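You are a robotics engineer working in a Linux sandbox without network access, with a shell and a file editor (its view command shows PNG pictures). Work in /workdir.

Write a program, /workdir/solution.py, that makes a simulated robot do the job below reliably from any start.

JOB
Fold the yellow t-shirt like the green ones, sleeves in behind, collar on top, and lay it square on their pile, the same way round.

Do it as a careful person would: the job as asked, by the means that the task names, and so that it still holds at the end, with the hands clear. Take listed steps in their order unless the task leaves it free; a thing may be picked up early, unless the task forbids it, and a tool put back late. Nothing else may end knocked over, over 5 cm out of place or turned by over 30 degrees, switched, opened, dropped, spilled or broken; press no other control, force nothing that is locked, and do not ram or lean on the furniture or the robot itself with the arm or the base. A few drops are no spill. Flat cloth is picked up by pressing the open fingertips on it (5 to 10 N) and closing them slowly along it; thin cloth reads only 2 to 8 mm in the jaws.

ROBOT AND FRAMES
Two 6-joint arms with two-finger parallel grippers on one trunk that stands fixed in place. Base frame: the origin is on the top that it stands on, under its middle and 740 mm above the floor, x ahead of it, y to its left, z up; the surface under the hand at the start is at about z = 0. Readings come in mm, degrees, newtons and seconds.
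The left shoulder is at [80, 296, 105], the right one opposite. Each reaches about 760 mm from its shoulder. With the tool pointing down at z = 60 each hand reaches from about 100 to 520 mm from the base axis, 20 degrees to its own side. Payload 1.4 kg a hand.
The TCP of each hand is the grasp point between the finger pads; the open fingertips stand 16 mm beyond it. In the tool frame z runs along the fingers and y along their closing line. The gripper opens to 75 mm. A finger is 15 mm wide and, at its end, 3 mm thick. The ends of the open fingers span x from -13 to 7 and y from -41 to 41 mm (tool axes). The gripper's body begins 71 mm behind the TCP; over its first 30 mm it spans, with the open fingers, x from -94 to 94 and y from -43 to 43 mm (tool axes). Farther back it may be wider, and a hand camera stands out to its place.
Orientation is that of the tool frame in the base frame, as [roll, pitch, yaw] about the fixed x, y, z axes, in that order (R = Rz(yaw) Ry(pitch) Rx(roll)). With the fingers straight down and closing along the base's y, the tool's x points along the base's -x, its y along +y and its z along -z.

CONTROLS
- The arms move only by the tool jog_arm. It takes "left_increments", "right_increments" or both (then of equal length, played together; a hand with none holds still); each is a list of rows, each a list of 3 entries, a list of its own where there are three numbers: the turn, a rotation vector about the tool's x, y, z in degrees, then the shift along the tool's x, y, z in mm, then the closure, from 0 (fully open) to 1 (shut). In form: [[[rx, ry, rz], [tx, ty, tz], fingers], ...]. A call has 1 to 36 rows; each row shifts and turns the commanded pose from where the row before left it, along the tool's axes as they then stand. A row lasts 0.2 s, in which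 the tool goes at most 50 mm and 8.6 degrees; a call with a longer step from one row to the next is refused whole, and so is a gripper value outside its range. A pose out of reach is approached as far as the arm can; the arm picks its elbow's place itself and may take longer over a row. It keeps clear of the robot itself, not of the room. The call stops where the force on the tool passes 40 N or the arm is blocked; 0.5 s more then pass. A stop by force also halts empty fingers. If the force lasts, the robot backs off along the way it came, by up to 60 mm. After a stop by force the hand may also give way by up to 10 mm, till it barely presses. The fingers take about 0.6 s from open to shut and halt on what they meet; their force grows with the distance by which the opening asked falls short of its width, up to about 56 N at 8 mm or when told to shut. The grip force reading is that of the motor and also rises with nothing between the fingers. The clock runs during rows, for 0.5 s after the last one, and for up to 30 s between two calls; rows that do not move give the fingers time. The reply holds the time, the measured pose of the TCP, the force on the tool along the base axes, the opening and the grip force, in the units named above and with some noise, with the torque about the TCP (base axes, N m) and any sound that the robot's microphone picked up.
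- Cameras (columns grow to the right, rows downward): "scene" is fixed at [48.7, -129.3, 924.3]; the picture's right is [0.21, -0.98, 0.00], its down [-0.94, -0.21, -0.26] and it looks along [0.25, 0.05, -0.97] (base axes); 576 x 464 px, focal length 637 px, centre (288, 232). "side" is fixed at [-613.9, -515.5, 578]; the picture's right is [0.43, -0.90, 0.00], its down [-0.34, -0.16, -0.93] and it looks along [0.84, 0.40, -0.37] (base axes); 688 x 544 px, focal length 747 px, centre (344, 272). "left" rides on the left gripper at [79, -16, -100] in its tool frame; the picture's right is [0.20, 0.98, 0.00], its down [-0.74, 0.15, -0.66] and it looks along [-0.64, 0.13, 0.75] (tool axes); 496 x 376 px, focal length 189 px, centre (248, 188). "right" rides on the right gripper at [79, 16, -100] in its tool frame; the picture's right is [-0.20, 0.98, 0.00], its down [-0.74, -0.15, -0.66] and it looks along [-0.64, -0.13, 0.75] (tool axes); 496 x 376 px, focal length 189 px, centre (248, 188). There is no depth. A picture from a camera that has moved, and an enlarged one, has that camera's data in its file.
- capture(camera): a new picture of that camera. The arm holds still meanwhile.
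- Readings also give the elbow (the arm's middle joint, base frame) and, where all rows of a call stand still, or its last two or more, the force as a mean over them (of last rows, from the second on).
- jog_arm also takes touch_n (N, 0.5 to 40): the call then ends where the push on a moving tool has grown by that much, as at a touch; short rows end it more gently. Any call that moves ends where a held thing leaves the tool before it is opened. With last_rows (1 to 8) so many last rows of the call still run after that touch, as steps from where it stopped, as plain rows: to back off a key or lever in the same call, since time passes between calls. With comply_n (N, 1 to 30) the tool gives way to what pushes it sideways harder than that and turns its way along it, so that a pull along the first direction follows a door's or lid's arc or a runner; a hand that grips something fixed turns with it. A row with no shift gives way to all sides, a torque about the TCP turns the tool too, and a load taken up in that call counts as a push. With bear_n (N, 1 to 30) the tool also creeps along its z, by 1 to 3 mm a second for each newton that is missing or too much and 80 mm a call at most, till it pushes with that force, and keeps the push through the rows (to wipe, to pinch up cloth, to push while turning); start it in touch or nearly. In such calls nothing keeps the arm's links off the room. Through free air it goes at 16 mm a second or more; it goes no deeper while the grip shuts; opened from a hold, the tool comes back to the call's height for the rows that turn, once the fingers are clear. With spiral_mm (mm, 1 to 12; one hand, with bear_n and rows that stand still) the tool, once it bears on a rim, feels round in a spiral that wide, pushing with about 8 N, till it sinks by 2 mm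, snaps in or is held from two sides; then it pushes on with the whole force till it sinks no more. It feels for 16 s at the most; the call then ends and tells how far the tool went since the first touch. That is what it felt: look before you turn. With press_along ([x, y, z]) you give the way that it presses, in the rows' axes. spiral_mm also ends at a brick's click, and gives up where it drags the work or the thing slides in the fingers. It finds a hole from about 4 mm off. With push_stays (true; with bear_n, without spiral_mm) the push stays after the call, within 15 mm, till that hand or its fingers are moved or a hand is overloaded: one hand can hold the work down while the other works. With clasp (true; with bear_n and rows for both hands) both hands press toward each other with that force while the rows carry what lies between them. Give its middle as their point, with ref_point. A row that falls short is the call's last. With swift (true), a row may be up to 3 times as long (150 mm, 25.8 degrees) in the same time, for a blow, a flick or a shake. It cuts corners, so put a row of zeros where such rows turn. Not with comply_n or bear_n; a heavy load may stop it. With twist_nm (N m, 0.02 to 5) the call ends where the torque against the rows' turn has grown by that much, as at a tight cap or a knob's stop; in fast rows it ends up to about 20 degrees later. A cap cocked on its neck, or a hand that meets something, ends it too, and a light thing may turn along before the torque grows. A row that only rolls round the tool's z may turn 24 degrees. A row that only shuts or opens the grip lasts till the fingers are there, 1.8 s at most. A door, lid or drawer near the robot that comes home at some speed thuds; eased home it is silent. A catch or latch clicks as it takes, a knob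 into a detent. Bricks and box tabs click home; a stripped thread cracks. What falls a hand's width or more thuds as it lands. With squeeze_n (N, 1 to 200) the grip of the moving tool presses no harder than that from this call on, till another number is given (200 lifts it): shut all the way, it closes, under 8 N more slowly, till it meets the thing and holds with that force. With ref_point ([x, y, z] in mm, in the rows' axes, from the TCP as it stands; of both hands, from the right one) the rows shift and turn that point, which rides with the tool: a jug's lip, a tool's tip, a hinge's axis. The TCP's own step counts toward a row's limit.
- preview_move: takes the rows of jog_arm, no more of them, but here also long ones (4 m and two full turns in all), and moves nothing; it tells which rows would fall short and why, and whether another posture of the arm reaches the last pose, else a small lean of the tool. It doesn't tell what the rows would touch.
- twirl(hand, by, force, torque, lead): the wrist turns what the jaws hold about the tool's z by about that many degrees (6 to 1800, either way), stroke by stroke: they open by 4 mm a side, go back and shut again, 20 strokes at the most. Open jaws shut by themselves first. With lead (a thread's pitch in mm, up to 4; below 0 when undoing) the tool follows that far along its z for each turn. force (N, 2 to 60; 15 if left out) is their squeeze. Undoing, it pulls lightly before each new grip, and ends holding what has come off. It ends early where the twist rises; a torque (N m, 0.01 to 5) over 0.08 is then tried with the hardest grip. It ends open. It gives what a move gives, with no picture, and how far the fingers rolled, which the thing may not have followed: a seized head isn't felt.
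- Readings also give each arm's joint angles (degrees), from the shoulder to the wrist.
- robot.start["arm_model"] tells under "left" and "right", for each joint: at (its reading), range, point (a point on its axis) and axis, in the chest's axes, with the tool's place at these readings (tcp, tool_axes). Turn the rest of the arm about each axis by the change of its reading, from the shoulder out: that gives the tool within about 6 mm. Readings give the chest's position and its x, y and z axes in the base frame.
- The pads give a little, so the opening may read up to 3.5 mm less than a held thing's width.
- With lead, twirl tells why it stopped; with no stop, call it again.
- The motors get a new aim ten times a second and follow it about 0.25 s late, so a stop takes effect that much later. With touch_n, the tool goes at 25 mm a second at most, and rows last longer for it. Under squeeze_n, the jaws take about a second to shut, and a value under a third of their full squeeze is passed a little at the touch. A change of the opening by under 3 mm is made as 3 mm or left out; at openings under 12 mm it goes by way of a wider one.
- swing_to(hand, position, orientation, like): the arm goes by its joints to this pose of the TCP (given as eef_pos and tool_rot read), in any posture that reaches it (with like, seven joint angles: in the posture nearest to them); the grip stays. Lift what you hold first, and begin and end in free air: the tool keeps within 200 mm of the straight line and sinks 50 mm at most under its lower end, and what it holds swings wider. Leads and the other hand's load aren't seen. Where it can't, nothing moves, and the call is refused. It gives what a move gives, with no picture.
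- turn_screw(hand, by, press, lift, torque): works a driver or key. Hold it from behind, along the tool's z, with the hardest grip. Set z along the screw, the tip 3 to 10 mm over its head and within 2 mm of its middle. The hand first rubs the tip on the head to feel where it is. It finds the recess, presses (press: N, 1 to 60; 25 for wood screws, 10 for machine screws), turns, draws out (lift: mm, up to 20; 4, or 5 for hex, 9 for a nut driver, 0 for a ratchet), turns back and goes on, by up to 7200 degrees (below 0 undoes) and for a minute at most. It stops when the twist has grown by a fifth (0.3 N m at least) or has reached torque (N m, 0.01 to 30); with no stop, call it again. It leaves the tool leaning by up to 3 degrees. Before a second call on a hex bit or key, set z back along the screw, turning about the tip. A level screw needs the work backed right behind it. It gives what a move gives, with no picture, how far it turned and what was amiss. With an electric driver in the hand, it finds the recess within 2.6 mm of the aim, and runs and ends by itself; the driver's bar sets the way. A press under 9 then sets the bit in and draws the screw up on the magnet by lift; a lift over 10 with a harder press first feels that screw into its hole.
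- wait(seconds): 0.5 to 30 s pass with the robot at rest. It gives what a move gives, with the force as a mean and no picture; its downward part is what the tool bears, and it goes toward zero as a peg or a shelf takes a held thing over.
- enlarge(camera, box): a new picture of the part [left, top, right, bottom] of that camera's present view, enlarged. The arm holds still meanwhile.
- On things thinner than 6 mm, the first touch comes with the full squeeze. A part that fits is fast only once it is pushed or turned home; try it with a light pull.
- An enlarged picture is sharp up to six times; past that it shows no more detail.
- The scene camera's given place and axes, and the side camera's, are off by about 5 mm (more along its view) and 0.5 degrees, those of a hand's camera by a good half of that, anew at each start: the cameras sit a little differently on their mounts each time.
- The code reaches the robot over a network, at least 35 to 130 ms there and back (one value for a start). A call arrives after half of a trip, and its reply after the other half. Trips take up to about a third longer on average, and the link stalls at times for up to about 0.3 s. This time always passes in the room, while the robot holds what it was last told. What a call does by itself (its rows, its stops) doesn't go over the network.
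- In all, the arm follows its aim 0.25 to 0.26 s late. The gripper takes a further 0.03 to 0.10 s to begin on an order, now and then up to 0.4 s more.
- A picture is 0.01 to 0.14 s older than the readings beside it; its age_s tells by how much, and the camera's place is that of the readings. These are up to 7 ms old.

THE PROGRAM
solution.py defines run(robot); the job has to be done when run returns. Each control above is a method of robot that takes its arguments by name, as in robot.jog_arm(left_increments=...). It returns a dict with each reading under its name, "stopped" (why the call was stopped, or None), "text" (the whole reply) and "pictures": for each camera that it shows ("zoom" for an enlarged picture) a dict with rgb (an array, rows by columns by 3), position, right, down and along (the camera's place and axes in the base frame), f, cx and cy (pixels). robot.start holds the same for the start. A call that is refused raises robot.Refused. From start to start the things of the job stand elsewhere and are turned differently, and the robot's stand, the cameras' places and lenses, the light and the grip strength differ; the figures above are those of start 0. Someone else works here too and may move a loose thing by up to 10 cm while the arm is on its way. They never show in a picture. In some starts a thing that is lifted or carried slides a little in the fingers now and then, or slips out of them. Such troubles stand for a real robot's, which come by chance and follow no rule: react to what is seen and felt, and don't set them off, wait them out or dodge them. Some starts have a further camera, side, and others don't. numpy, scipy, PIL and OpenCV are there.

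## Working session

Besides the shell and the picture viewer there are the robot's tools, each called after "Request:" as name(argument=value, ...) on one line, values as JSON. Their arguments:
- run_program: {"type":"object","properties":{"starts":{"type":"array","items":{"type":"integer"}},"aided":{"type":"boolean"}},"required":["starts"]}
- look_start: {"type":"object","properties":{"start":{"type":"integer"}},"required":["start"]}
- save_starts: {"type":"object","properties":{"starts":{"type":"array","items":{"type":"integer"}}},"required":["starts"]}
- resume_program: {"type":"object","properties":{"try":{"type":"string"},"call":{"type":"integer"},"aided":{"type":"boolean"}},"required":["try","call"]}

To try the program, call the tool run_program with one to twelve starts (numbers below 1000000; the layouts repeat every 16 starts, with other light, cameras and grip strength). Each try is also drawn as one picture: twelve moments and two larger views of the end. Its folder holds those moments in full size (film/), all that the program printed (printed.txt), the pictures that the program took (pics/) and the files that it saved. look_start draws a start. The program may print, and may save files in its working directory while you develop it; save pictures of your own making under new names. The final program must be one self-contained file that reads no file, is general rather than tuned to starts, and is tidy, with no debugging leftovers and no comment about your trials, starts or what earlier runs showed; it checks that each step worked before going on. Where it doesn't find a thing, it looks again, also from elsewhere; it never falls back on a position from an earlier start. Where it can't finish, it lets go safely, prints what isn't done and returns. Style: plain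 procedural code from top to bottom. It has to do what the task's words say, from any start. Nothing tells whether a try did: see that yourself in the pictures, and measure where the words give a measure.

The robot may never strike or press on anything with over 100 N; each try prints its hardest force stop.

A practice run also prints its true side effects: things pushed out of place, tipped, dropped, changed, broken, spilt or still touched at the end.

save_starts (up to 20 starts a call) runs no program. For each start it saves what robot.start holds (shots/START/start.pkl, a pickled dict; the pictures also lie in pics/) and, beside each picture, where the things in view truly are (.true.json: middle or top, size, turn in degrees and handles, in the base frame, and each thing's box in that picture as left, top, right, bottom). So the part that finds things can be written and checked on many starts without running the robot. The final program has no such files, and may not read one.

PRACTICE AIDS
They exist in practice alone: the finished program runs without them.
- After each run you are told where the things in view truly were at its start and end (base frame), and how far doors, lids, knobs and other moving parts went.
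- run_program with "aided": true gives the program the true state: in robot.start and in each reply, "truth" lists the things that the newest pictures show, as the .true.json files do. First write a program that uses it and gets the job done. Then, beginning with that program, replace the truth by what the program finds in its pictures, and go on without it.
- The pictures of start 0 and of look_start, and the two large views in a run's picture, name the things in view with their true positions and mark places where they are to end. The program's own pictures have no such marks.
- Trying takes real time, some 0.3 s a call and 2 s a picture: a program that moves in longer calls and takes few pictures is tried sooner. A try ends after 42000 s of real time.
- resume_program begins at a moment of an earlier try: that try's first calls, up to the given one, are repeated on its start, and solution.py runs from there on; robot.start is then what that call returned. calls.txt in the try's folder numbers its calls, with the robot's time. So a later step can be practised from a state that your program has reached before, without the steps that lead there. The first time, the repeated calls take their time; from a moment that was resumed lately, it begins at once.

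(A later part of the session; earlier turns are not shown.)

```bash
cd /workdir && cat parts/40_pile.py parts/50_spread.py parts/60_fold.py parts/70_stack.py parts/80_job.py
```

```text
# ---------------------------------------------------------------- the pile
# A folded shirt is known by its middle and the direction to its collar.

PILE_TOP = 40.0
FOLDED = np.array([224.0, 184.0])
HALF_TOP = np.array([[-110.0, 0.0], [-109.0, 76.0], [-99.0, 86.0], [88.0, 89.0], [98.0, 63.0], [110.0, 50.0], [100.0, 24.0], [98.0, 0.0]])


def rays_to_plane(picture, pixels, z):
    """Where pixels (n, 2) lie on a level plane."""
    slopes = (pixels - [picture["cx"], picture["cy"]]) / picture["f"]
    rays = slopes @ np.array([picture["right"], picture["down"]], float) + picture["along"]
    position = np.asarray(picture["position"], float)
    return position[:2] + rays[:, :2] * ((z - position[2]) / np.minimum(rays[:, 2:], -1e-3))


def green_top(picture):
    """The upper face of the pile: places that it covers, places of its print, and pixels of its free edge."""
    colours, shown = sample(picture, GRID, PILE_TOP)
    light = colours.sum(-1)
    r, g, b = np.moveaxis(np.log(colours + 4.0), -1, 0)
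    lit = shown & on_table(GRID) & (light > 0.3 * np.percentile(light[shown], 70))
    if lit.sum() < 3000:
        return None
    greenish = g - r > np.percentile((g - r)[lit], 20.0) + 0.25
    green = largest_patch(lit & greenish & (g - b > 0.04))
    if green.sum() * CELL ** 2 < 5000.0:
        return None
    blue = lit & (b - g > 0.15) & ndimage.binary_dilation(green, iterations=8)
    top = largest_patch(green & (light > 0.72 * np.median(light[green])) | ndimage.binary_dilation(blue, iterations=2))
    hidden = ~shown | ndimage.binary_opening(~lit & ~(greenish & (g - b > 0.04)), iterations=3)
    free = top & ~ndimage.binary_erosion(top) & ~ndimage.binary_dilation(hidden, iterations=4)
    if blue.sum() < 30 or free.sum() < 60:
        return None
    return GRID[top], GRID[blue], project(picture, np.column_stack([GRID[free], np.full(free.sum(), PILE_TOP)]))[0][::2]


def off_outline(points, middle, axis):
    """How far points lie from the outline of a folded shirt."""
    local = np.stack([(points - middle) @ axis, np.abs((points - middle) @ left_of(axis))], 1)
    return segment_distance(local[:, None], HALF_TOP[:-1], HALF_TOP[1:]).min(1)


def pile_in(picture, tips):
    """The pile in a hand's picture, as the fingertips will find it, and the picture with the hand's droop put right."""
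    top = green_top(picture)
    if top is None:
        return None
    covered, printed, edge = top

    def drooped(x):
        turn = np.array([x[3], x[4], 0.0])
        lever = np.asarray(picture["position"], float) - tips
        return remounted(picture, np.concatenate([Rot.from_rotvec(turn, degrees=True).apply(lever) - lever + x[5] * UP, turn]))

    def misfit(x):
        off = off_outline(rays_to_plane(drooped(x), edge, PILE_TOP), x[:2], toward(x[2]))
        return np.concatenate([off / 4.0, x[3:] / [3.0, 3.0, 10.0]])

    middle = covered.mean(0)
    guess = heading(middle - printed.mean(0))
    fits = [optimize.least_squares(misfit, [*middle, guess + turn, 0.0, 0.0, 0.0], loss="soft_l1", f_scale=0.7, max_nfev=25)
            for turn in (-40.0, 0.0, 40.0)]
    x = min(fits, key=lambda fit: fit.cost).x
    return {"middle": x[:2], "axis": toward(x[2]), "whole": len(covered) * CELL ** 2 / 36000.0,
            "misfit": 4.0 * np.percentile(misfit(x)[:-3], 80), "picture": drooped(x), "x": x}


# ---------------------------------------------------------------- spreading the shirt out
# The shirt is laid face down between the robot and the wall, with its hem toward the wall.

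OUT = room["wall"][0][:2]
ALONG = -left_of(OUT)
MIDDLE = 210.0


def spot(along, out):
    return along * ALONG + out * OUT


def look(robot):
    """The yellow shirt as it lies; if the scene camera misses it, the other cameras are tried."""
    for camera in ("scene", "scene", "side", "right"):
        if camera == "right":
            move(robot, {"right": route_to("right", view_of(spot(MIDDLE, 150.0)), 150.0)}, speed=300.0)
        try:
            reply = robot.capture(camera=camera)
        except robot.Refused:
            continue
        picture = reply["pictures"][camera]
        shirt = shirt_in(remounted(picture, room["scene error"]) if camera == "scene" else picture)
        told(reply)  # DEV
        if shirt:
            return shirt
    raise Unfinished("the yellow t-shirt can't be seen")


def face_up(shirt):
    return len(shirt["print"]) * CELL ** 2 > 300.0


def hem_corners(shirt):
    """The hem's left and right corners, if the hem lies open toward the wall."""
    a, b = (shirt["outline"][np.argmax(shirt["outline"] @ (OUT + k * ALONG))] for k in (-0.8, 0.8))
    axis = -left_of(unit(b - a))
    ends = edges_along(shirt["points"], 0.5 * (a + b), -left_of(axis), np.arange(-110.0, 111.0, 10.0))[:, 0]
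    widths = np.diff(edges_along(shirt["points"], 0.5 * (a + b), axis, [50.0, 90.0, 130.0]))
    log("  hem", round(np.linalg.norm(b - a)), np.abs(ends).max().round(), widths.round().ravel(), round(heading(-axis)))  # DEV
    if 255.0 < np.linalg.norm(b - a) < 345.0 and (np.abs(ends) < 40.0).all() and (np.abs(widths - 305.0) < 45.0).all():
        return a, b
    return None


def lies_flat(shirt):
    """The body's frame if the shirt lies spread out where it can be folded, else None."""
    if shirt["area"] < 120000.0:
        return None
    body = body_frame(shirt, -OUT)
    widths = np.diff(edges_along(shirt["points"], body["hem"], body["axis"], np.arange(40.0, 230.0, 20.0)))
    log("  flat", round(shirt["area"] / 1e3), round(body["width"]), round(body["length"]), np.abs(widths - body["width"]).max().round(), (body["hem"] @ np.array([ALONG, OUT]).T).round(), round(heading(-body["axis"])))  # DEV
    in_place = abs(body["hem"] @ ALONG - MIDDLE) < 30.0 and abs(body["hem"] @ OUT - 455.0) < 28.0 and -body["axis"] @ OUT > 0.985
    whole = 298.0 < body["width"] < 340.0 and 405.0 < body["length"] < 450.0 and (np.abs(widths - body["width"]) < 24.0).all()
    return body if in_place and whole else None


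def loose_end(shirt):
    """A place just inside the deepest notch of a heap's outline, where a loose end lies over the rest."""
    sides = spatial.ConvexHull(shirt["outline"]).equations
    depths = -(shirt["outline"] @ sides[:, :2].T + sides[:, 2])
    notch = np.argmax(depths.min(1))
    return shirt["outline"][notch] - 19.0 * sides[np.argmin(depths[notch]), :2]


def tip_of(shirt, way):
    """A place to pinch at the shirt's farthest end in a direction, and the way from there into the cloth."""
    tip = shirt["outline"][np.argmax(shirt["outline"] @ way)]
    inward = unit(shirt["points"][np.linalg.norm(shirt["points"] - tip, axis=1) < 60.0].mean(0) - tip)
    return tip + 22.0 * inward, inward


def draw_out(robot):
    """Hangs the shirt from the right hand and lays it down long, so that its far end lies before the left hand."""
    ways = [(aim["right"][:2], 120.0), (spot(235.0, 174.0), 420.0), (spot(172.0, 253.0), 510.0),
            (spot(95.0, 360.0), 490.0), (spot(371.0, -21.0), 25.0)]
    return carry(robot, {"right": [held_at("right", xy, z) for xy, z in ways]}, 260.0)


def span():
    return np.linalg.norm(measured("left")[:2] - measured("right")[:2])


def abreast(width, *places):
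    """Routes that keep the hands side by side, a width apart, through places (way out from the robot, height)."""
    return {h: [held_at(h, spot(MIDDLE - 0.5 * s * width, out), z) for out, z in places] for h, s in SIDE.items()}


def lay_by_ends(robot):
    """Takes the far end with the left hand, hangs the shirt between the hands and lays it down toward the robot."""
    shirt = look(robot)
    xy, inward = tip_of(shirt, unit(shirt["points"].mean(0) - aim["right"][:2]))
    if not take_hold(robot, grips_for({"left": (xy, heading(inward), 90.0, None)}), {"left": inward}, at_edge=False):
        return
    width = np.clip(span() - 20.0, 200.0, 410.0)
    if not carry(robot, abreast(width, (275.0, 300.0), (410.0, 380.0), (440.0, 360.0)), 240.0, rest=2):
        return
    lag = width - span()
    while width < 402.0 and width - span() < lag + 9.0:
        width += 16.0
        if not carry(robot, abreast(width, (440.0, 360.0)), 120.0):
            return
        log("  widen", round(width), round(span()), last["left_force"], last["right_force"])  # DEV
    width = min(width, span() + lag)
    routes = abreast(width, (415.0, 340.0))
    if carry(robot, {h: routes[h] + end for h, end in abreast(width - 20.0, (105.0, 20.0)).items()}, 260.0):
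        let_go(robot)


def lay_by_hem(robot, corners):
    """Hangs the shirt from its hem's corners and lays it down away from the robot."""
    across = unit(corners[1] - corners[0])
    inward = {h: unit(s * across - left_of(across)) for h, s in SIDE.items()}
    wishes = {h: (corner + 22.0 * inward[h], heading(left_of(across)), 90.0, None) for h, corner in zip(SIDE, corners)}
    if not take_hold(robot, grips_for(wishes), inward, at_edge=False):
        return
    width = min(span() + 4.0, 278.0)
    routes = {h: [held_at(h, aim[h][:2] - 20.0 * OUT, 80.0)] + r for h, r in abreast(width, (250.0, 400.0), (80.0, 480.0)).items()}
    if carry(robot, routes, 260.0, rest=2) and carry(robot, abreast(width, (30.0, 450.0), (440.0, 12.0)), 260.0):
        let_go(robot, {hand: 8.0 * OUT for hand in SIDE})


def spread_out(robot, heaped):
    """Brings the shirt to lie flat and face down. Returns how it is seen and its body's frame."""
    hangs, by_hem = 0, 0
    while hangs < 9:
        shirt = look(robot)
        log("LOOK", last["time"], "area", round(shirt["area"] / 1e3), "print", len(shirt["print"]))  # DEV
        body = None if face_up(shirt) else lies_flat(shirt)
        if body:
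            return shirt, body
        corners = None if face_up(shirt) or by_hem == 3 else hem_corners(shirt)
        if corners:
            by_hem += 1
            lay_by_hem(robot, corners)
            continue
        if heaped and not hangs:
            xy = loose_end(shirt)
            pinch(robot, grips_for({"right": (xy, facing("right", xy) + 90.0, 45.0, None)}, 19.0) or {}, gap=45.0, press=False)
        else:
            same_end = hangs % 3 == int(heaped) and not face_up(shirt)
            xy, inward = tip_of(shirt, unit((ALONG if same_end else -ALONG) - 0.4 * OUT))
            take_hold(robot, grips_for({"right": (xy, heading(inward), 90.0, None)}), {"right": inward}, at_edge=False)
        hangs, by_hem = hangs + 1, 0
        if holds("right") and draw_out(robot):
            lay_by_ends(robot)
        let_go(robot)
    raise Unfinished("the shirt would not spread out flat")


# ---------------------------------------------------------------- folding

CREASE = 0.5 * FOLDED[1] + 9.0


def side_edge(shirt, body, side, stations):
    """How far from the body's middle line the cloth ends on one side (1 left of the axis, -1 right)."""
    return side * edges_along(shirt["points"], body["hem"], body["axis"], stations)[:, int(side > 0)]


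def near_hem(shirt, body, side):
    """The place on one side's edge that lies a finger's width from the hem: its station and its offset."""
    offset = side_edge(shirt, body, side, [28.0])[0]
    station = edges_along(shirt["points"], body["hem"], -left_of(body["axis"]), [-side * (offset - 20.0)])[0, 0] + 18.0
    station = np.clip(np.nan_to_num(station, nan=18.0), 5.0, 60.0)
    return station, side_edge(shirt, body, side, [station])[0]


def fold_in(robot, body, side, places):
    """Folds one side's edge in over the back. places: hand -> (station, offset) on that edge."""
    out = side * left_of(body["axis"])
    wishes = {h: (body["hem"] + station * body["axis"] + (offset - 20.0) * out, heading(out), 30.0, None)
              for h, (station, offset) in places.items()}
    held = take_hold(robot, grips_for(wishes), {hand: -out for hand in places})
    if held is None:
        return
    steps = {h: -max(2.0 * (offset - 20.0 - CREASE), offset - CREASE + 14.0) * out for h, (_, offset) in places.items()}
    if carry(robot, {h: arc(h, held[h], steps[h], 12.0, tip=30.0) for h in places}, 130.0):
        let_go(robot, {hand: -18.0 * out for hand in places}, gap=20.0)


def fold_sides(robot, shirt, body):
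    """Folds both sides with their sleeves in behind. Returns the strip as it is seen, or None if it is not straight."""
    for side in (-1.0, 1.0):
        stations = np.arange(280.0, 360.0, 5.0)
        offsets = side_edge(shirt, body, side, stations)
        sleeve = np.nanargmax(offsets + 0.15 * stations)
        fold_in(robot, body, side, {"left": near_hem(shirt, body, side), "right": (stations[sleeve], offsets[sleeve])})
        shirt = look(robot)
    stations = np.arange(15.0, body["length"] - 30.0, 5.0)
    for tucks_left in range(4, -1, -1):
        offsets = np.nan_to_num([side_edge(shirt, body, side, stations) for side in (-1.0, 1.0)])
        log("STRIP", last["time"], offsets[:, ::8].round().astype(int).tolist(), offsets.max(1).round())  # DEV
        limits = np.minimum(np.median(offsets, axis=1) + 12.0, 0.5 * FOLDED[1] + 16.0)[:, None]
        excess = offsets - np.maximum(limits, 0.5 * FOLDED[1] + 10.0)
        if excess.max() <= 0.0 or not tucks_left:
            break
        which, k = np.unravel_index(np.argmax(excess), excess.shape)
        fold_in(robot, body, 2.0 * which - 1.0, {"left" if stations[k] < 200.0 else "right": (stations[k], offsets[which, k])})
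        shirt = look(robot)
    widths = offsets.sum(0)
    return shirt if excess.max() < 6.0 and np.percentile(widths, 15.0) > FOLDED[1] - 28.0 else None


def fold_hem_up(robot, strip, body):
    """Folds the strip's lower part up over its back. Returns the folded shirt's box, or None."""
    frame = body_frame(strip, body["axis"])
    axis, across = frame["axis"], left_of(frame["axis"])
    crease = frame["length"] - FOLDED[0]
    middle = np.nanmedian(edges_along(strip["points"], frame["hem"], axis, np.arange(290.0, 380.0, 10.0)).mean(1))
    places = {h: near_hem(strip, frame, -s) for h, s in SIDE.items()}
    shift = middle - 0.5 * (places["right"][1] - places["left"][1])
    wishes, steps = {}, {}
    for hand, (station, offset) in places.items():
        xy = frame["hem"] + station * axis - SIDE[hand] * (offset - 22.0) * across
        steps[hand] = 2.0 * (crease - station) * axis + shift * across
        wishes[hand] = (xy, heading(across), 30.0, xy + steps[hand])
    log("HALF", last["time"], round(frame["length"]), round(frame["width"]), np.round(list(places.values())).tolist(), round(shift))  # DEV
    held = take_hold(robot, grips_for(wishes), {h: s * across for h, s in SIDE.items()}, depth=22.0)
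    if held is None or not carry(robot, leaned_apart({h: arc(h, held[h], steps[h], 24.0, rise=0.38) for h in SIDE}), 170.0):
        return None
    show("  half")  # DEV
    let_go(robot, {h: -14.0 * s * across + 4.0 * axis for h, s in SIDE.items()}, gap=20.0)
    folded = look(robot)
    return folded, box_of(folded, axis)


# ---------------------------------------------------------------- onto the pile
# The folded shirt is turned face up on the table and then drawn onto the pile by one corner of its crease.

TRAIL = 190.0


def diagonal(axis):
    """The direction from a face-up folded shirt's middle to the right corner of its crease."""
    return unit(-FOLDED[0] * axis - FOLDED[1] * left_of(axis))


def corners_of(middle, axis):
    """A face-up folded shirt's corners: at the collar left and right, at the crease right and left."""
    signs = np.array([[1.0, 1.0], [1.0, -1.0], [-1.0, -1.0], [-1.0, 1.0]])
    return middle + (0.5 * signs * FOLDED) @ np.array([axis, left_of(axis)])


def view_of(xy, like=None):
    """The pose from which the right hand's camera sees all round a place: from straight above, or posed like a given pose."""
    steps = np.arange(-200.0, 201.0, 50.0)
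    ranges = (xy[0] + steps, xy[1] + steps, (130.0, 190.0, 250.0, 310.0), np.arange(-15.0, 50.0, 15.0), np.arange(-30.0, 31.0, 15.0),
              np.arange(-90.0, 91.0, 45.0) if like is None else like[5:6], (opening(14.0),))
    poses = np.stack(np.meshgrid(*ranges, indexing="ij"), -1).reshape(-1, 7)
    axes, lens = axes_of("right", poses), room["right lens"]
    rim = np.array([[*(xy + 150.0 * toward(a)), PILE_TOP] for a in np.arange(0.0, 360.0, 30.0)])
    pixels, depth = project(lens, (rim - poses[:, None, :3]) @ axes)
    column, row = np.abs(pixels[..., 0] - lens["cx"]), pixels[..., 1] - lens["cy"]
    seen = (depth > 50.0) & (column < lens["cx"] - 8.0) & (row > 8.0 - lens["cy"]) & (row < np.minimum(0.9 * column - 25.0, 70.0))
    sight = poses[:, :3] + axes @ lens["position"] - [*xy, PILE_TOP]
    cost = 25.0 * (~seen).sum(1) + np.degrees(np.arccos(sight[:, 2] / np.linalg.norm(sight, axis=1))) * (1.0 if like is None else 0.3)
    cost += np.linalg.norm(sight, axis=1) / 20.0 + 0.04 * np.abs(poses[:, 5]) + 0.1 * np.abs(poses[:, 4])
    if like is not None:
        cost += np.abs(poses[:, 3:5] - like[3:5]).sum(1) * 0.4 + np.linalg.norm(poses[:, :3] - like[:3], axis=1) / 10.0
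    poses = poses[np.argsort(cost)[:6000]]
    return poses[np.argmax(slack("right", poses) >= 4.0)]


def look_from(robot, pose):
    """A picture of the right hand's camera from a pose."""
    move(robot, {"right": route_to("right", pose, 150.0)}, speed=300.0, rest=2)
    reply = robot.capture(camera="right")
    told(reply)  # DEV
    return reply["pictures"]["right"]


def find_pile(robot):
    """The pile, with the pose from which it was seen from above."""
    for guess in (spot(590.0, 60.0), spot(600.0, -130.0), spot(600.0, 250.0), spot(400.0, 100.0)):
        for _ in range(3):
            pose = view_of(guess)
            pile = pile_in(look_from(robot, pose), measured("right")[:3])
            if pile is None:
                break
            log("PILE", last["time"], pose.round(), pile["x"].round(1), round(pile["whole"], 2), round(pile["misfit"], 1))  # DEV
            if pile["whole"] > 0.85 and pile["misfit"] < 6.0 and np.linalg.norm(pile["middle"] - guess) < 70.0:
                return {**pile, "view": pose}
            guess = pile["middle"]
    raise Unfinished("the pile of green t-shirts can't be seen")


def seen_near(robot, pile):
    """The pile as the right hand finds it when it is posed as it will be in laying the shirt down."""
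    corner = pile["middle"] + 125.0 * diagonal(pile["axis"])
    like = np.array([*corner, PILE_TOP + 20.0, 10.0, 0.0, 90.0 - wrap(heading(pile["axis"]) - facing("right", corner)), 1.0])
    near = pile_in(look_from(robot, view_of(pile["middle"], like)), measured("right")[:3])
    if near:  # DEV
        log("NEAR", aim["right"].round(), near["x"].round(1), round(near["whole"], 2), round(near["misfit"], 1))  # DEV
    if near is None or near["whole"] < 0.7 or near["misfit"] > 6.0:
        return pile
    return {"middle": near["middle"], "axis": unit(near["axis"] + pile["axis"])}


def tow_line(middle, axis, pile, grip):
    """Where the drawn corner has to go for the shirt to trail square onto the pile: places, directions, steering angles.

    grip tells how far that corner is held behind the shirt's middle and to the right of it."""
    first, final = (unit(-grip[0] * way - grip[1] * left_of(way)) for way in (axis, pile["axis"]))
    behind = TRAIL - np.linalg.norm(grip)
    a, b = middle - behind * first, pile["middle"] - behind * final
    curve = interpolate.CubicHermiteSpline([0.0, 1.0], [a, b], np.linalg.norm(b - a) * np.array([first, final]))
    s = np.linspace(0.0, 1.0, 17)
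    way, bend = curve(s, 1), curve(s, 2)
    speed = np.linalg.norm(way, axis=1)
    steering = np.degrees(np.arctan(TRAIL * (way[:, 0] * bend[:, 1] - way[:, 1] * bend[:, 0]) / speed ** 3))
    return curve(s) + TRAIL * way / speed[:, None], way / speed[:, None], steering


def turning_routes(held, box, middle, axis, grip):
    """Routes that hang the folded shirt by its crease, and routes that then lay it face up with this middle and axis."""
    length, half = grip[0] + 0.5 * box["size"][0], 0.5 * np.linalg.norm(held["left"][:2] - held["right"][:2])
    turn = wrap(heading(axis) - heading(-box["axis"]))
    hang, lay = {}, {}
    for hand, hold in held.items():
        end = middle - grip[0] * axis + (2.0 * half * (hand == "left") - grip[1]) * left_of(axis)
        hang[hand] = [carried(hand, hold, hold[:2] + back * box["axis"], z, upright)
                      for back, z, upright in ((0.0, 20.0, 0.0), (50.0, 140.0, 0.6), (70.0, length + 45.0, 1.0))]
        hang[hand].append(carried(hand, hold, end + (length + 20.0) * axis, length + 50.0, turn=turn))
        lowest = 20.0 if hand == "left" else PILE_TOP + 22.0
        lay[hand] = [tipped(hand, carried(hand, hold, end + share * (length + 15.0) * axis, max(20.0 + share * length, lowest), turn=turn), -axis, tip)
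                     for share, tip in ((1.0, 0.0), (0.5, 12.0), (0.2, 20.0), (0.0, 25.0))]
    return leaned_apart(hang), leaned_apart(lay)


def best_turning(held, box, pile, grip):
    """Where to lay the shirt face up so that it is best in line with the pile: middle, axis and the routes."""
    ranked = []
    for along, out, turn in np.stack(np.meshgrid(np.arange(180.0, 511.0, 30.0), np.arange(170.0, 391.0, 20.0), np.arange(-32.0, 33.0, 8.0)), -1).reshape(-1, 3):
        middle, axis = spot(along, out), toward(heading(OUT) + turn)
        corners = corners_of(middle, axis)
        apart = np.abs((corners - pile["middle"]) @ np.array([pile["axis"], left_of(pile["axis"])]).T) - 0.5 * FOLDED
        if (corners @ OUT).max() < room["wall"][1] - 45.0 and (apart.max(1) > [60.0, 30.0, -35.0, 50.0]).all():
            steering = np.abs(tow_line(middle, axis, pile, grip)[2])
            ranked.append((steering.max() + steering[10:].mean() + 0.15 * abs(turn) + 0.03 * np.linalg.norm(middle - spot(MIDDLE + 60.0, 280.0)), middle, axis))
    for _, middle, axis in sorted(ranked, key=lambda r: r[0]):
        turn = wrap(heading(axis) - heading(-box["axis"]))
        ends = {h: within_reach(h, [carried(h, held[h], middle + k * axis + 70.0 * s * left_of(axis), z, turn=turn)
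                                    for k, z in ((-100.0, 20.0), (135.0, 265.0))]) for h, s in SIDE.items()}
        if min(slack(h, ends[h]).min() for h in SIDE) < 0.0 or arms_apart(ends["left"], ends["right"]).min() < -70.0:
            continue
        routes = turning_routes(held, box, middle, axis, grip)
        poses = {h: np.array(routes[0][h][2:] + routes[1][h]) for h in SIDE}
        if min(slack(h, poses[h]).min() for h in SIDE) >= 0.0 and arms_apart(poses["left"], poses["right"]).min() >= 10.0:
            log("TURN", (middle @ np.array([ALONG, OUT]).T).round(), round(heading(axis)), tow_line(middle, axis, pile, grip)[2][::4].round(), [poses[h][k].round() for k in (1, -1) for h in SIDE])  # DEV
            return middle, axis, routes
    return spot(MIDDLE, 280.0), OUT, turning_routes(held, box, spot(MIDDLE, 280.0), OUT, grip)


def towing_route(hold, turned, middle, axis, pile, grip):
    """Waypoints that draw the held corner up over the pile's edge and down at its place."""
    places, ways, _ = tow_line(middle, axis, pile, grip)
    gone = np.concatenate([[0.0], np.cumsum(np.linalg.norm(np.diff(places, axis=0), axis=1))])
    heights = PILE_TOP + np.minimum(np.minimum(22.0 + 0.6 * gone, 50.0), 18.0 + 0.4 * (gone[-1] - gone))
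    route = []
    for xy, z, way in zip(places[1:], heights[1:], ways[1:]):
        turn = wrap(heading(way) - heading(ways[0]))
        route.append(tipped("right", carried("right", hold, xy, z, turn=turn + turned), -toward(heading(axis) + turn), 25.0))
    return [changed(pose, spin=np.clip(pose[5], -105.0, 105.0)) for pose in route]


def turn_onto_pile(robot, folded, box, pile):
    """Turns the folded shirt face up and draws it onto the pile. False if it was not taken or was lost on the way."""
    across = left_of(box["axis"])
    wishes = {}
    for hand, side in SIDE.items():
        offset = -side * (0.5 * box["size"][1] - 20.0)
        station = np.nanmedian(edges_along(folded["points"], box["middle"], -across, -offset + np.array([-6.0, 0.0, 6.0]))[:, 0])
        wishes[hand] = (box["middle"] + offset * across + (station + 24.0) * box["axis"], heading(box["axis"]), 15.0,
                        spot(MIDDLE, 380.0) if hand == "left" else pile["middle"])
    held = take_hold(robot, grips_for(wishes), {hand: box["axis"] for hand in SIDE}, depth=24.0)
    if held is None:
        return False
    grip = 0.5 * box["size"] - [10.0, 20.0]
    middle, axis, (hang, lay) = best_turning(held, box, pile, grip)
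    if not (carry(robot, hang, 170.0, rest=3) and carry(robot, lay, 160.0)):
        return False
    show("  turned")  # DEV
    let_go(robot, {"left": -18.0 * axis}, gap=22.0, hands=["left"])
    told(robot.capture(camera="scene"))  # DEV
    if not carry(robot, {"right": towing_route(held["right"], wrap(heading(axis) - heading(-box["axis"])), middle, axis, pile, grip)}, 120.0):
        return False
    show("  placed", ["right"])  # DEV
    robot.capture(camera="right")  # DEV
    let_go(robot, {"right": 18.0 * diagonal(pile["axis"])}, gap=22.0, hands=["right"], stay=True)
    return True


# ---------------------------------------------------------------- the job

def get_ready(robot):
    """Takes in how the arms and the cameras stand, and clears the view of the table."""
    last.update(robot.start)
    for hand in SIDE:
        aim[hand] = measured(hand)
    pictures = robot.start["pictures"]
    room["scene"], room["scene error"] = pictures["scene"], scene_error(pictures["scene"])
    axes, picture = axes_of("right", aim["right"])[0], pictures["right"]
    room["right lens"] = {**picture, "position": (np.asarray(picture["position"], float) - aim["right"][:3]) @ axes,
                          **{k: np.asarray(picture[k], float) @ axes for k in ("right", "down", "along")}}
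    let_go(robot)


def do_job(robot):
    get_ready(robot)
    for attempt in range(3):
        shirt, body = spread_out(robot, heaped=attempt == 0)
        strip = fold_sides(robot, shirt, body)
        if strip is None:
            log("BAD STRIP"); strip = look(robot)
        folded = fold_hem_up(robot, strip, body)
        if folded is None: return
        boxed(folded[1])
        pile = find_pile(robot)
        if not turn_onto_pile(robot, *folded, seen_near(robot, pile)): return
        picture = look_from(robot, pile["view"])
        shirt = shirt_in({**pile["picture"], "rgb": picture["rgb"]}, PILE_TOP + 12.0)
        box = box_of(shirt, pile["axis"]); boxed(box)
        log("FINAL", ((box["middle"] - pile["middle"]) @ np.array([pile["axis"], left_of(pile["axis"])]).T).round(), round(wrap(heading(box["axis"]) - heading(pile["axis"]))))
        robot.enlarge(camera="right", box=[0, 0, 496, 300])
        let_go(robot)
        return


def run(robot):
    try:
        do_job(robot)
    except Unfinished as why:
        let_go(robot)
        log("UNFINISHED", why)  # DEV
        print("Not done:", why)
```

```bash
cd /workdir && for k in 0 1 2; do echo "=== $k"; grep -v -E "hover|widen" runs/017_start$k/log.txt | cut -c1-260; done
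```

```text
=== 0
   truth [[[195,-189,2],[161,-141,2],[174,-181,23],[252,-148,2]],[207,-104,2],0.21,78]
LOOK 2.4 area 31 print 0
  hem 200 nan [222. 198. 145.] 59
  pinch 9.2 r [172,-168,22,0,1,15] e[-1,4,5] gap 2.6
   truth [[[300,-38,2],[326,-76,25],[227,-276,12],[410,41,4]],[224,-86,3],0.34,49]
  pinch 22.9 l [392,26,4,1,-2,-5] e[-2,-6,20] gap 3.8
   truth [[[373,187,5],[544,-61,5],[302,-177,1],[129,38,27]],[236,-51,2],0.6,47]
LOOK 35.3 area 89 print 0
  hem 302 9.0 [309. 312. 314.] 36
  pinch 43.1 l [363,171,1,1,0,31] e[2,-2,16] gap 3.5 r [528,-43,4,23,-2,7] e[8,6,26] gap 2.9
   truth [[[379,284,8],[571,62,6],[358,-218,5],[151,82,1]],[153,-103,2],0.92,28]
LOOK 55.1 area 136 print 0
  flat 136 311 430 10.0 [216. 454.] 41
  edge left 5.5 [365. 275.   4.]
  edge right 7.5 [131. 120.   7.]
  edge right 7.5 [131. 124.   6.]
  pinch 66.0 l [376,269,3,12,11,-47] e[1,5,17] gap 2.2 r [136,123,5,3,0,36] e[-3,10,22] gap 1.9
   truth [[[445,212,17],[572,61,7],[359,-218,6],[196,43,30]],[152,-99,2],0.77,37]
  edge left 6.5 [550.  46.   6.]
  edge right -20.5 [ 369. -216.    3.]
  edge left 21.5 [552.  45.   7.]
  edge right 11.5 [ 353. -200.    2.]
STOP stopped in row 6 (left hand): the force on the tool passed its limit at 59 N (the readings are from after the stop); the commanded pose is now the measured one [] [([562.0, 24.0, 17.0], [-10.6, 6.7, -1.1]), ([358.0, -204.0, 5.0], [-2.6, -1.1, -1.8])]
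  pinch 86.0 l [552,37,8,28,16,-34] e[15,-16,27] gap 1.9 r [349,-200,1,1,-1,-24] e[14,-6,14] gap 2.9
   truth [[[456,205,18],[533,94,9],[207,-30,16],[199,45,30]],[157,-99,2],0.55,38]
STRIP 94.0 [[89, 94, 97, 100, 102, 104, 103, 109, 112, 111], [108, 99, 96, 93, 93, 90, 87, 82, 82, 76]] [113. 108.]
  edge right 8.5 [132.  20.   6.]
  edge right 6.5 [128.  27.   6.]
  pinch 104.1 r [132,25,6,2,0,33] e[-1,10,18] gap 3.8
   truth [[[452,205,18],[533,89,8],[207,-28,14],[219,15,39]],[155,-98,2],0.54,40]
STRIP 110.0 [[92, 97, 100, 102, 104, 104, 101, 100, 98, 100], [112, 100, 97, 94, 94, 90, 86, 81, 79, 73]] [104. 112.]
  edge left 6.5 [523.  77.   5.]
  edge left 4.5 [528.  74.   5.]
  pinch 118.7 l [529,83,5,16,9,-33] e[7,-8,26] gap 2.6
   truth [[[452,205,18],[520,116,11],[207,-28,14],[219,15,39]],[155,-98,2],0.52,40]
STRIP 125.2 [[92, 97, 100, 102, 104, 104, 101, 102, 98, 100], [79, 85, 89, 90, 92, 90, 86, 81, 81, 73]] [105.  92.]
HALF 125.2 427 193 [[9.0, 84.0], [32.0, 79.0]] -2
  edge left 5.5 [413. 234.   6.]
  edge right -27.5 [500. 109.  10.]
  edge right -26.5 [483. 131.  10.]
STOP None ['row 4 (row 4: the arm would meet the other arm; short by 10.0 mm and 0.0 degrees)'] [([460.0, 151.0, 28.0], [-6.6, -7.4, 0.0])]
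  pinch 137.2 l [427,227,5,15,16,-52] e[3,5,19] gap 2.2 r [448,151,11,38,-1,2] e[12,1,11] gap 3.5
REACH left -7.0 [ 133.  -37.   24.  -20.   28. -112.    1.]
ARMS -7.0
STOP None ['row 31 (row 31: joint 4, 6 at its end (1 is at the shoulder); short by 18.0 mm and 4.0 deg'] [([137.0, -35.0, 37.0], [0.7, 6.7, -2.4]), ([194.0, -65.0, 29.0], [0.3, 1.0, 3.0])]
REACH left -6.9 [ 140.  -27.   97.   42.   23. -112.    1.]
STOP None ['row 2 (row 2: joint 6 at its end (1 is at the shoulder); short by 3.0 mm and 4.0 degrees)'] [([138.0, -19.0, 85.0], [1.6, -3.5, 2.2]), ([192.0, -67.0, 68.0], [-1.8, 1.0, -3.4])]
REACH left -4.4 [ 161.   41.  113.   -8.   22. -111.    1.]
=== 1
   truth [[[195,-189,2],[161,-141,2],[174,-181,23],[252,-148,2]],[207,-104,2],0.21,78]
LOOK 2.5 area 30 print 0
  hem 198 42.0 [221. 189. 141.] 59
  pinch 10.0 r [170,-168,22,0,1,15] e[-2,-1,5] gap 2.8
   truth [[[283,43,2],[285,-12,2],[234,-284,17],[354,160,10]],[210,-39,10],0.37,44]
  pinch 23.7 l [364,141,1,1,-1,-19] e[4,-4,17] gap 2.5
   truth [[[378,242,3],[549,40,8],[360,-216,1],[82,92,26]],[196,-60,2],0.75,38]
LOOK 34.8 area 109 print 0
  hem 279 10.0 [293. 302. 312.] 39
  pinch 53.1 l [369,229,1,0,0,38] e[0,-2,17] gap 3.0 r [538,47,8,34,2,-2] e[11,9,28] gap 3.5
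   truth [[[368,278,2],[569,73,12],[345,-127,1],[165,47,1]],[172,-120,2],0.88,25]
LOOK 65.5 area 132 print 0
  flat 132 310 422 13.0 [212. 448.] 45
  edge left 7.5 [356. 270.   4.]
  edge right 0.5 [125.  87.   8.]
  edge left 2.5 [348. 272.   3.]
  pinch 74.3 l [358,262,2,7,7,-53] e[-1,0,16] gap 2.1 r [133,80,8,1,1,33] e[-7,6,21] gap 1.8
   truth [[[424,226,17],[566,76,13],[344,-124,1],[180,16,24]],[171,-117,2],0.73,33]
  edge left 16.5 [548.  56.  12.]
  edge right 2.5 [ 394. -150.    5.]
STOP stopped in row 6 (left hand): the force on the tool passed its limit at 48 N (the readings are from after the stop); the commanded pose is now the measured one [] [([551.0, 42.0, 13.0], [-6.5, 3.5, -1.2])]
  edge left 7.5 [551.  42.  14.]
STOP stopped in row 6 (left hand): the force on the tool passed its limit at 63 N (the readings are from after the stop); the commanded pose is now the measured one [] [([550.0, 40.0, 15.0], [-13.4, 9.5, -3.0])]
  pinch 94.4 l [544,50,13,25,16,-37] e[14,-15,25] gap 2.3 r [385,-143,4,1,0,-18] e[4,-3,19] gap 2.8
   truth [[[432,225,12],[540,103,15],[320,-95,30],[181,15,24]],[176,-118,2],0.57,36]
STRIP 101.3 [[104, 103, 102, 101, 101, 101, 98, 104, 101, 101], [98, 93, 90, 93, 93, 94, 94, 90, 94, 97]] [104.  98.]
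HALF 101.3 427 196 [[13.0, 97.0], [25.0, 105.0]] -4
  edge left -5.5 [403. 238.  10.]
  edge right 1.5 [527.  95.  16.]
  edge left -3.5 [410. 234.  10.]
  pinch 112.7 l [428,222,9,12,14,123] e[7,9,21] gap 4.1 r [524,109,10,37,2,-1] e[12,-2,30] gap 2.3
  half 116.5 l [164,-47,34,0,1,63] e[4,6,10] gap 3.9 r [252,-140,46,0,2,-4] e[-11,5,22] gap 2.3
   truth [[[155,-79,6],[274,-144,43],[314,-94,22],[186,21,16]],[176,-109,2],0.28,50]
BOX 121.8 [249. -44.] -138 [200. 212.] 0.98 10
   truth [[[155,-79,6],[274,-144,43],[314,-94,22],[186,21,16]],[176,-109,2],0.28,50]
PILE 125.3 [ 463. -420.  310.   45.   30.   90.    1.] [ 394.3 -494.6   68.1   -1.5    1.9   11.5] 0.87 1.6
   truth [[[155,-79,6],[274,-144,43],[314,-94,22],[186,21,16]],[176,-109,2],0.28,50]
PILE 126.9 [ 394. -495.  310.   45.   15.   90.    1.] [ 400.6 -493.8   67.7   -1.     1.1   17.1] 0.95 1.8
   truth [[[155,-79,6],[274,-144,43],[314,-94,22],[186,21,16]],[176,-109,2],0.28,50]
NEAR [ 251. -444.  190.   30.    0.  -17.    1.] [ 418.  -499.5   69.2   -0.8    0.5   25.4] 0.84 2.5
STOP None ['row 14 (row 14: the arm would meet the other arm; short by 40.0 mm and 0.0 degrees)'] [([259.0, 90.0, 65.0], [-0.6, 3.4, 2.6]), ([361.0, -59.0, 43.0], [0.7, -0.6, 2.1])]
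  edge left 14.5 [257.  78.   8.]
  edge right 18.5 [361. -58.  10.]
STOP None ['row 1 (row 1: the arm would meet the other arm; short by 25.0 mm and 0.0 degrees)'] [([361.0, -58.0, 10.0], [0.6, -0.3, 4.6])]
ANCHOR it found no way there; nothing moved
  edge right 18.5 [361. -58.  10.]
STOP None ['row 1 (row 1: the arm would meet the other arm; short by 15.0 mm and 0.0 degrees)'] [([361.0, -58.0, 10.0], [1.4, 0.0, 5.5])]
ANCHOR it found no way there; nothing moved
  pinch 142.0 l [252,71,7,6,1,-2] e[7,2,18] gap 7.1 r [351,-62,9,4,24,89] e[13,17,19] gap 6.4
TURN [180. 230.] 46 [8. 8. 8. 8. 8.] [array([312., 184., 240.,  23.,  -2.,  22.,   1.]), array([435.,  64., 240.,  33.,   5.,  88.,   1.]), array([165.,  34.,  20.,  -2.,  27., -25.,   1.]), array([288., -86.,  62.,  25.,  10.,  92.,   1.])]
  turned 149.1 l [164,37,19,-1,26,-23] e[-1,3,-1] gap 6.4 r [282,-84,49,23,11,93] e[-6,2,-13] gap 6.2
   truth [[[287,160,14],[360,-29,2],[326,-59,7],[260,115,10]],[373,75,3],0.3,64]
  placed 163.7 r [453,-595,62,14,24,-15] e[-12,20,4] gap 6.2
   truth [[[346,-359,46],[488,-423,54],[477,-533,56],[339,-412,52]],[469,-402,47],0.31,80]
BOX 168.6 [ 401. -479.] 68 [226. 241.] 0.98 9
FINAL [13.  5.] 0
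=== 2
   truth [[[195,-189,2],[161,-141,2],[174,-181,23],[252,-148,2]],[207,-104,2],0.21,78]
LOOK 2.7 area 29 print 0
  hem 192 nan [221. 189. 138.] 59
  pinch 10.2 r [171,-167,23,1,1,15] e[2,2,6] gap 2.4
   truth [[[291,35,1],[283,9,2],[243,-276,14],[356,175,10]],[212,-26,3],0.4,51]
  pinch 23.1 l [363,155,1,1,-1,-16] e[2,-6,16] gap 2.8
   truth [[[359,256,2],[550,33,2],[354,-218,6],[65,106,12]],[214,-48,2],0.73,41]
LOOK 34.7 area 105 print 0
  hem 296 6.0 [304. 311. 317.] 40
  pinch 44.5 l [364,234,0,0,-1,37] e[1,-3,15] gap 2.8 r [544,43,10,34,2,-3] e[13,8,29] gap 2.8
   truth [[[363,289,3],[573,56,2],[377,-198,1],[146,73,2]],[152,-105,2],0.92,29]
LOOK 56.9 area 137 print 0
  flat 137 321 427 6.0 [213. 448.] 41
  edge left 2.5 [352. 280.   6.]
  edge right 10.5 [133. 124.   7.]
  edge right 6.5 [127. 128.   7.]
  pinch 68.7 l [362,273,5,11,11,-46] e[-2,5,16] gap 0.0 r [134,129,6,2,0,36] e[-2,9,22] gap 2.8
  edge left 8.5 [356. 275.   6.]
  pinch 74.9 l [365,267,5,11,11,-46] e[-3,5,16] gap 1.8
   truth [[[433,211,11],[572,60,2],[378,-196,1],[184,44,28]],[152,-102,2],0.77,31]
  edge left 17.5 [551.  43.  10.]
  edge right -3.5 [ 381. -187.    4.]
  edge left 4.5 [553.  35.   9.]
  edge right -1.5 [ 374. -186.    1.]
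  pinch 91.9 l [555,43,10,24,16,-33] e[6,-8,29] gap 2.8 r [368,-181,0,1,-1,-20] e[9,-5,18] gap 2.4
   truth [[[442,206,11],[531,104,11],[232,-23,13],[186,45,29]],[160,-102,2],0.57,36]
STRIP 104.3 [[97, 101, 102, 103, 102, 101, 98, 108, 116, 123], [83, 79, 90, 95, 99, 103, 100, 101, 103, 99]] [123. 103.]
  edge right 6.5 [102.  18.   4.]
  edge right 8.5 [102.  21.   5.]
  pinch 115.3 r [108,22,4,2,0,23] e[-4,10,18] gap 3.1
   truth [[[438,206,11],[531,104,11],[232,-22,13],[200,19,32]],[161,-97,2],0.55,36]
STRIP 121.3 [[100, 104, 105, 105, 104, 103, 97, 96, 96, 94], [83, 80, 90, 95, 99, 103, 100, 100, 100, 98]] [106. 104.]
HALF 121.3 431 201 [[11.0, 83.0], [35.0, 98.0]] -14
  edge left 1.5 [405. 239.   7.]
  edge right -5.5 [514. 106.  12.]
  edge right 1.5 [511. 119.  12.]
  pinch 131.2 l [413,231,6,13,10,-41] e[-1,5,19] gap 1.8 r [510,127,11,40,1,-1] e[23,5,31] gap 3.1
  half 135.3 l [136,-39,33,2,5,-106] e[4,8,9] gap 1.8 r [248,-105,30,-1,5,1] e[0,1,6] gap 3.1
   truth [[[124,-58,8],[256,-95,41],[240,-19,11],[195,14,18]],[172,-105,2],0.28,44]
BOX 144.9 [235. -31.] -139 [196. 215.] 0.98 11
   truth [[[124,-58,8],[256,-95,41],[240,-19,11],[195,14,18]],[172,-105,2],0.28,44]
PILE 148.6 [ 463. -420.  310.   45.   30.   90.    1.] [ 538.9 -360.9   31.5   -0.7   -7.8  -12.8] 0.99 1.4
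   truth [[[124,-58,8],[256,-95,41],[240,-19,11],[195,14,18]],[172,-105,2],0.28,44]
PILE 150.4 [ 539. -411.  310.   45.   30.   90.    1.] [ 500.3 -363.    30.5   -3.    -0.3    9.1] 1.0 1.7
   truth [[[124,-58,8],[256,-95,41],[240,-19,11],[195,14,18]],[172,-105,2],0.28,44]
NEAR [ 450. -263.  190.   30.    0.   35.    1.] [ 501.3 -369.8   30.1   -1.     0.6   15.7] 0.89 3.1
  edge left 1.5 [248.  89.   9.]
  edge right 14.5 [361. -41.   8.]
  edge left 1.5 [247.  86.   9.]
  edge right 9.5 [365. -35.   9.]
  pinch 164.2 l [237,77,8,11,1,-2] e[6,2,17] gap 2.4 r [360,-35,8,3,11,90] e[11,11,21] gap 3.8
TURN [480. 330.] 30 [1. 1. 0. 0. 0.] [array([635.,  30., 236.,  60.,   0.,  37.,   1.]), array([ 719., -118.,  236.,   66.,    0.,   76.,    1.]), array([456., -71.,  20.,  22.,  20.,  19.,   1.]), array([ 540., -220.,   62.,   20.,   21.,   77.,    1.])]
  turned 172.7 l [456,-80,39,24,18,19] e[0,-8,19] gap 1.8 r [542,-222,53,18,20,77] e[1,-2,-9] gap 3.5
   truth [[[613,16,7],[666,-188,2],[585,-109,5],[571,-34,8]],[686,-95,3],0.33,61]
  placed 181.6 r [469,-484,63,16,20,39] e[0,6,5] gap 3.5
   truth [[[509,-217,10],[637,-376,32],[491,-339,47],[471,-266,40]],[594,-312,47],0.33,76]
BOX 186.2 [ 523. -343.] 30 [229. 245.] 0.95 11
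FINAL [29.  6.] 0
```

View /workdir/runs/017_start1/film.png

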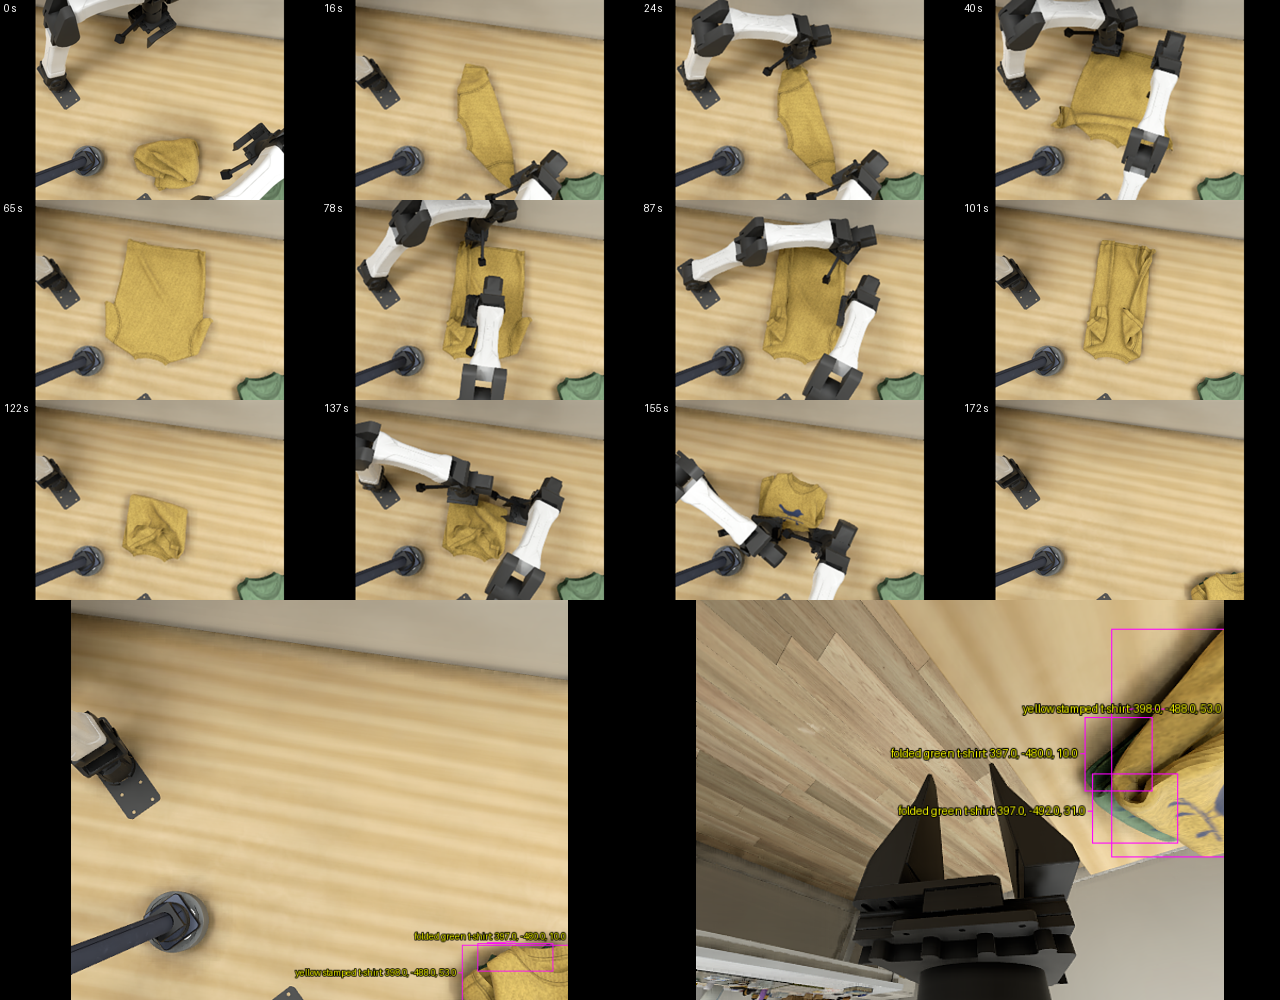

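```bash
cd /workdir && cat bv.py pv.py util.py; ls runs/017_start1/pics | tr '\n' ' '; ls runs/017_start1 runs/017_start1/film
```

```text
import sys,glob,re
from util import *
# bv.py batch cam index(es) cols scale [top] [starts]
b=sys.argv[1]
if b=='-': b=sorted(glob.glob('runs/*'))[-1].split('/')[1][:3]
runs=sorted(glob.glob(f'runs/{b}_*'),key=lambda r:int(re.search(r'start(\d+)',r).group(1)))
cam=sys.argv[2]; idx=[int(i) for i in sys.argv[3].split(',')]; n=int(sys.argv[4]); s=float(sys.argv[5])
if len(sys.argv)>7: runs=[r for r in runs if re.search(r'start(\d+)',r).group(1) in sys.argv[7].split(',')]
ims=[]
for r in runs:
    fs=[f for f in sorted(glob.glob(r+f'/pics/*_{cam}.png')) if '/000_' not in f]
    for i in idx:
        try: f=fs[i]
        except IndexError: ims.append(np.zeros((10,10,3),np.uint8)); continue
        if len(sys.argv)>6 and sys.argv[6]=='top': im=top(load(f),20,720,-380,380,1/s)
        else:
            im=cv2.imread(f); k=s*464/im.shape[0]; im=cv2.resize(im,None,fx=k,fy=k,interpolation=cv2.INTER_AREA)
        cv2.putText(im,r.split('start')[1]+' '+f.split('/')[-1][:3],(3,14),0,0.5,(0,0,255),1); ims.append(im)
cv2.imwrite('v/a.png',grid(ims,n))
import sys,glob
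from util import *
# pv.py run [filter] [cols] [scale]
run=sorted(glob.glob('runs/*'))[-1] if sys.argv[1]=='-' else glob.glob(f'runs/{sys.argv[1]}*')[0]
flt=sys.argv[2].split(',') if len(sys.argv)>2 else ['']
n=int(sys.argv[3]) if len(sys.argv)>3 else 3
s=float(sys.argv[4]) if len(sys.argv)>4 else 1
fs=[f for f in sorted(glob.glob(run+'/pics/*.png')) if '/000_' not in f and any(k in f.split('/')[-1] for k in flt)]
ims=[]
for f in fs:
    im=cv2.imread(f); k=s*464/im.shape[0]
    im=cv2.resize(im,None,fx=k,fy=k,interpolation=cv2.INTER_AREA)
    cv2.putText(im,f.split('/')[-1][:-4],(3,14),0,0.5,(0,0,255),1); ims.append(im)
cv2.imwrite('v/a.png',grid(ims,n)); print(run,len(fs))
import numpy as np, cv2, pickle, json
def proj(p,P):
    d=np.asarray(P,float)-p['position']
    z=d@np.asarray(p['along'])
    return np.stack([p['cx']+p['f']*(d@np.asarray(p['right']))/z,p['cy']+p['f']*(d@np.asarray(p['down']))/z],-1)
def top(p,x0=-100,x1=800,y0=-600,y1=600,s=1.0,z=0):
    X,Y=np.meshgrid(np.arange(x1,x0,-s),np.arange(y1,y0,-s),indexing='ij')
    uv=proj(p,np.stack([X,Y,np.full_like(X,z,dtype=float)],-1)).astype(np.float32)
    return cv2.remap(np.ascontiguousarray(p['rgb'][:,:,::-1]),uv[...,0]-.5,uv[...,1]-.5,cv2.INTER_CUBIC)
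def load(path):
    p=json.load(open(path.replace('.png','.json')))
    for k in ['position','right','down','along']: p[k]=np.array(p[k])
    p['rgb']=cv2.imread(path)[:,:,::-1]
    return p
def grid(ims,n):
    h=max(i.shape[0] for i in ims);w=max(i.shape[1] for i in ims)
    ims=[np.pad(i,((0,h-i.shape[0]),(0,w-i.shape[1]),(0,0))) for i in ims]
    while len(ims)%n: ims.append(np.zeros_like(ims[0]))
    return np.vstack([np.hstack(ims[r:r+n]) for r in range(0,len(ims),n)])
def ray(p,u,v,z=0):
    d=p['along']+p['right']*(u-p['cx'])/p['f']+p['down']*(v-p['cy'])/p['f']
    return (p['position']+d*(z-p['position'][2])/d[2])
000_left.json 000_left.png 000_right.json 000_right.png 000_scene.json 000_scene.png 000_side.json 000_side.png 002_scene.json 002_scene.png 009_scene.json 009_scene.png 019_scene.json 019_scene.png 031_scene.json 031_scene.png 034_left.json 034_left.png 035_right.json 035_right.png 038_left.json 038_left.png 044_scene.json 044_scene.png 048_left.json 048_left.png 049_right.json 049_right.png 052_left.json 052_left.png 061_scene.json 061_scene.png 065_left.json 065_left.png 066_right.json 066_right.png 068_left.json 068_left.png 076_scene.json 076_scene.png 078_right.json 078_right.png 080_right.json 080_right.png 083_right.json 083_right.png 091_left.json 091_left.png 092_right.json 092_right.png 095_right.json 095_right.png 105_scene.json 105_scene.png 107_right.json 107_right.png 112_right.json 112_right.png 113_zoom.json 113_zoom.png runs/017_start1:
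calls.txt
film
film.png
log.txt
pics
printed.txt
solution.py

runs/017_start1/film:
00_0s.png
01_16s.png
02_24s.png
03_40s.png
04_65s.png
05_78s.png
06_87s.png
07_101s.png
08_122s.png
09_137s.png
10_155s.png
11_172s.png
```

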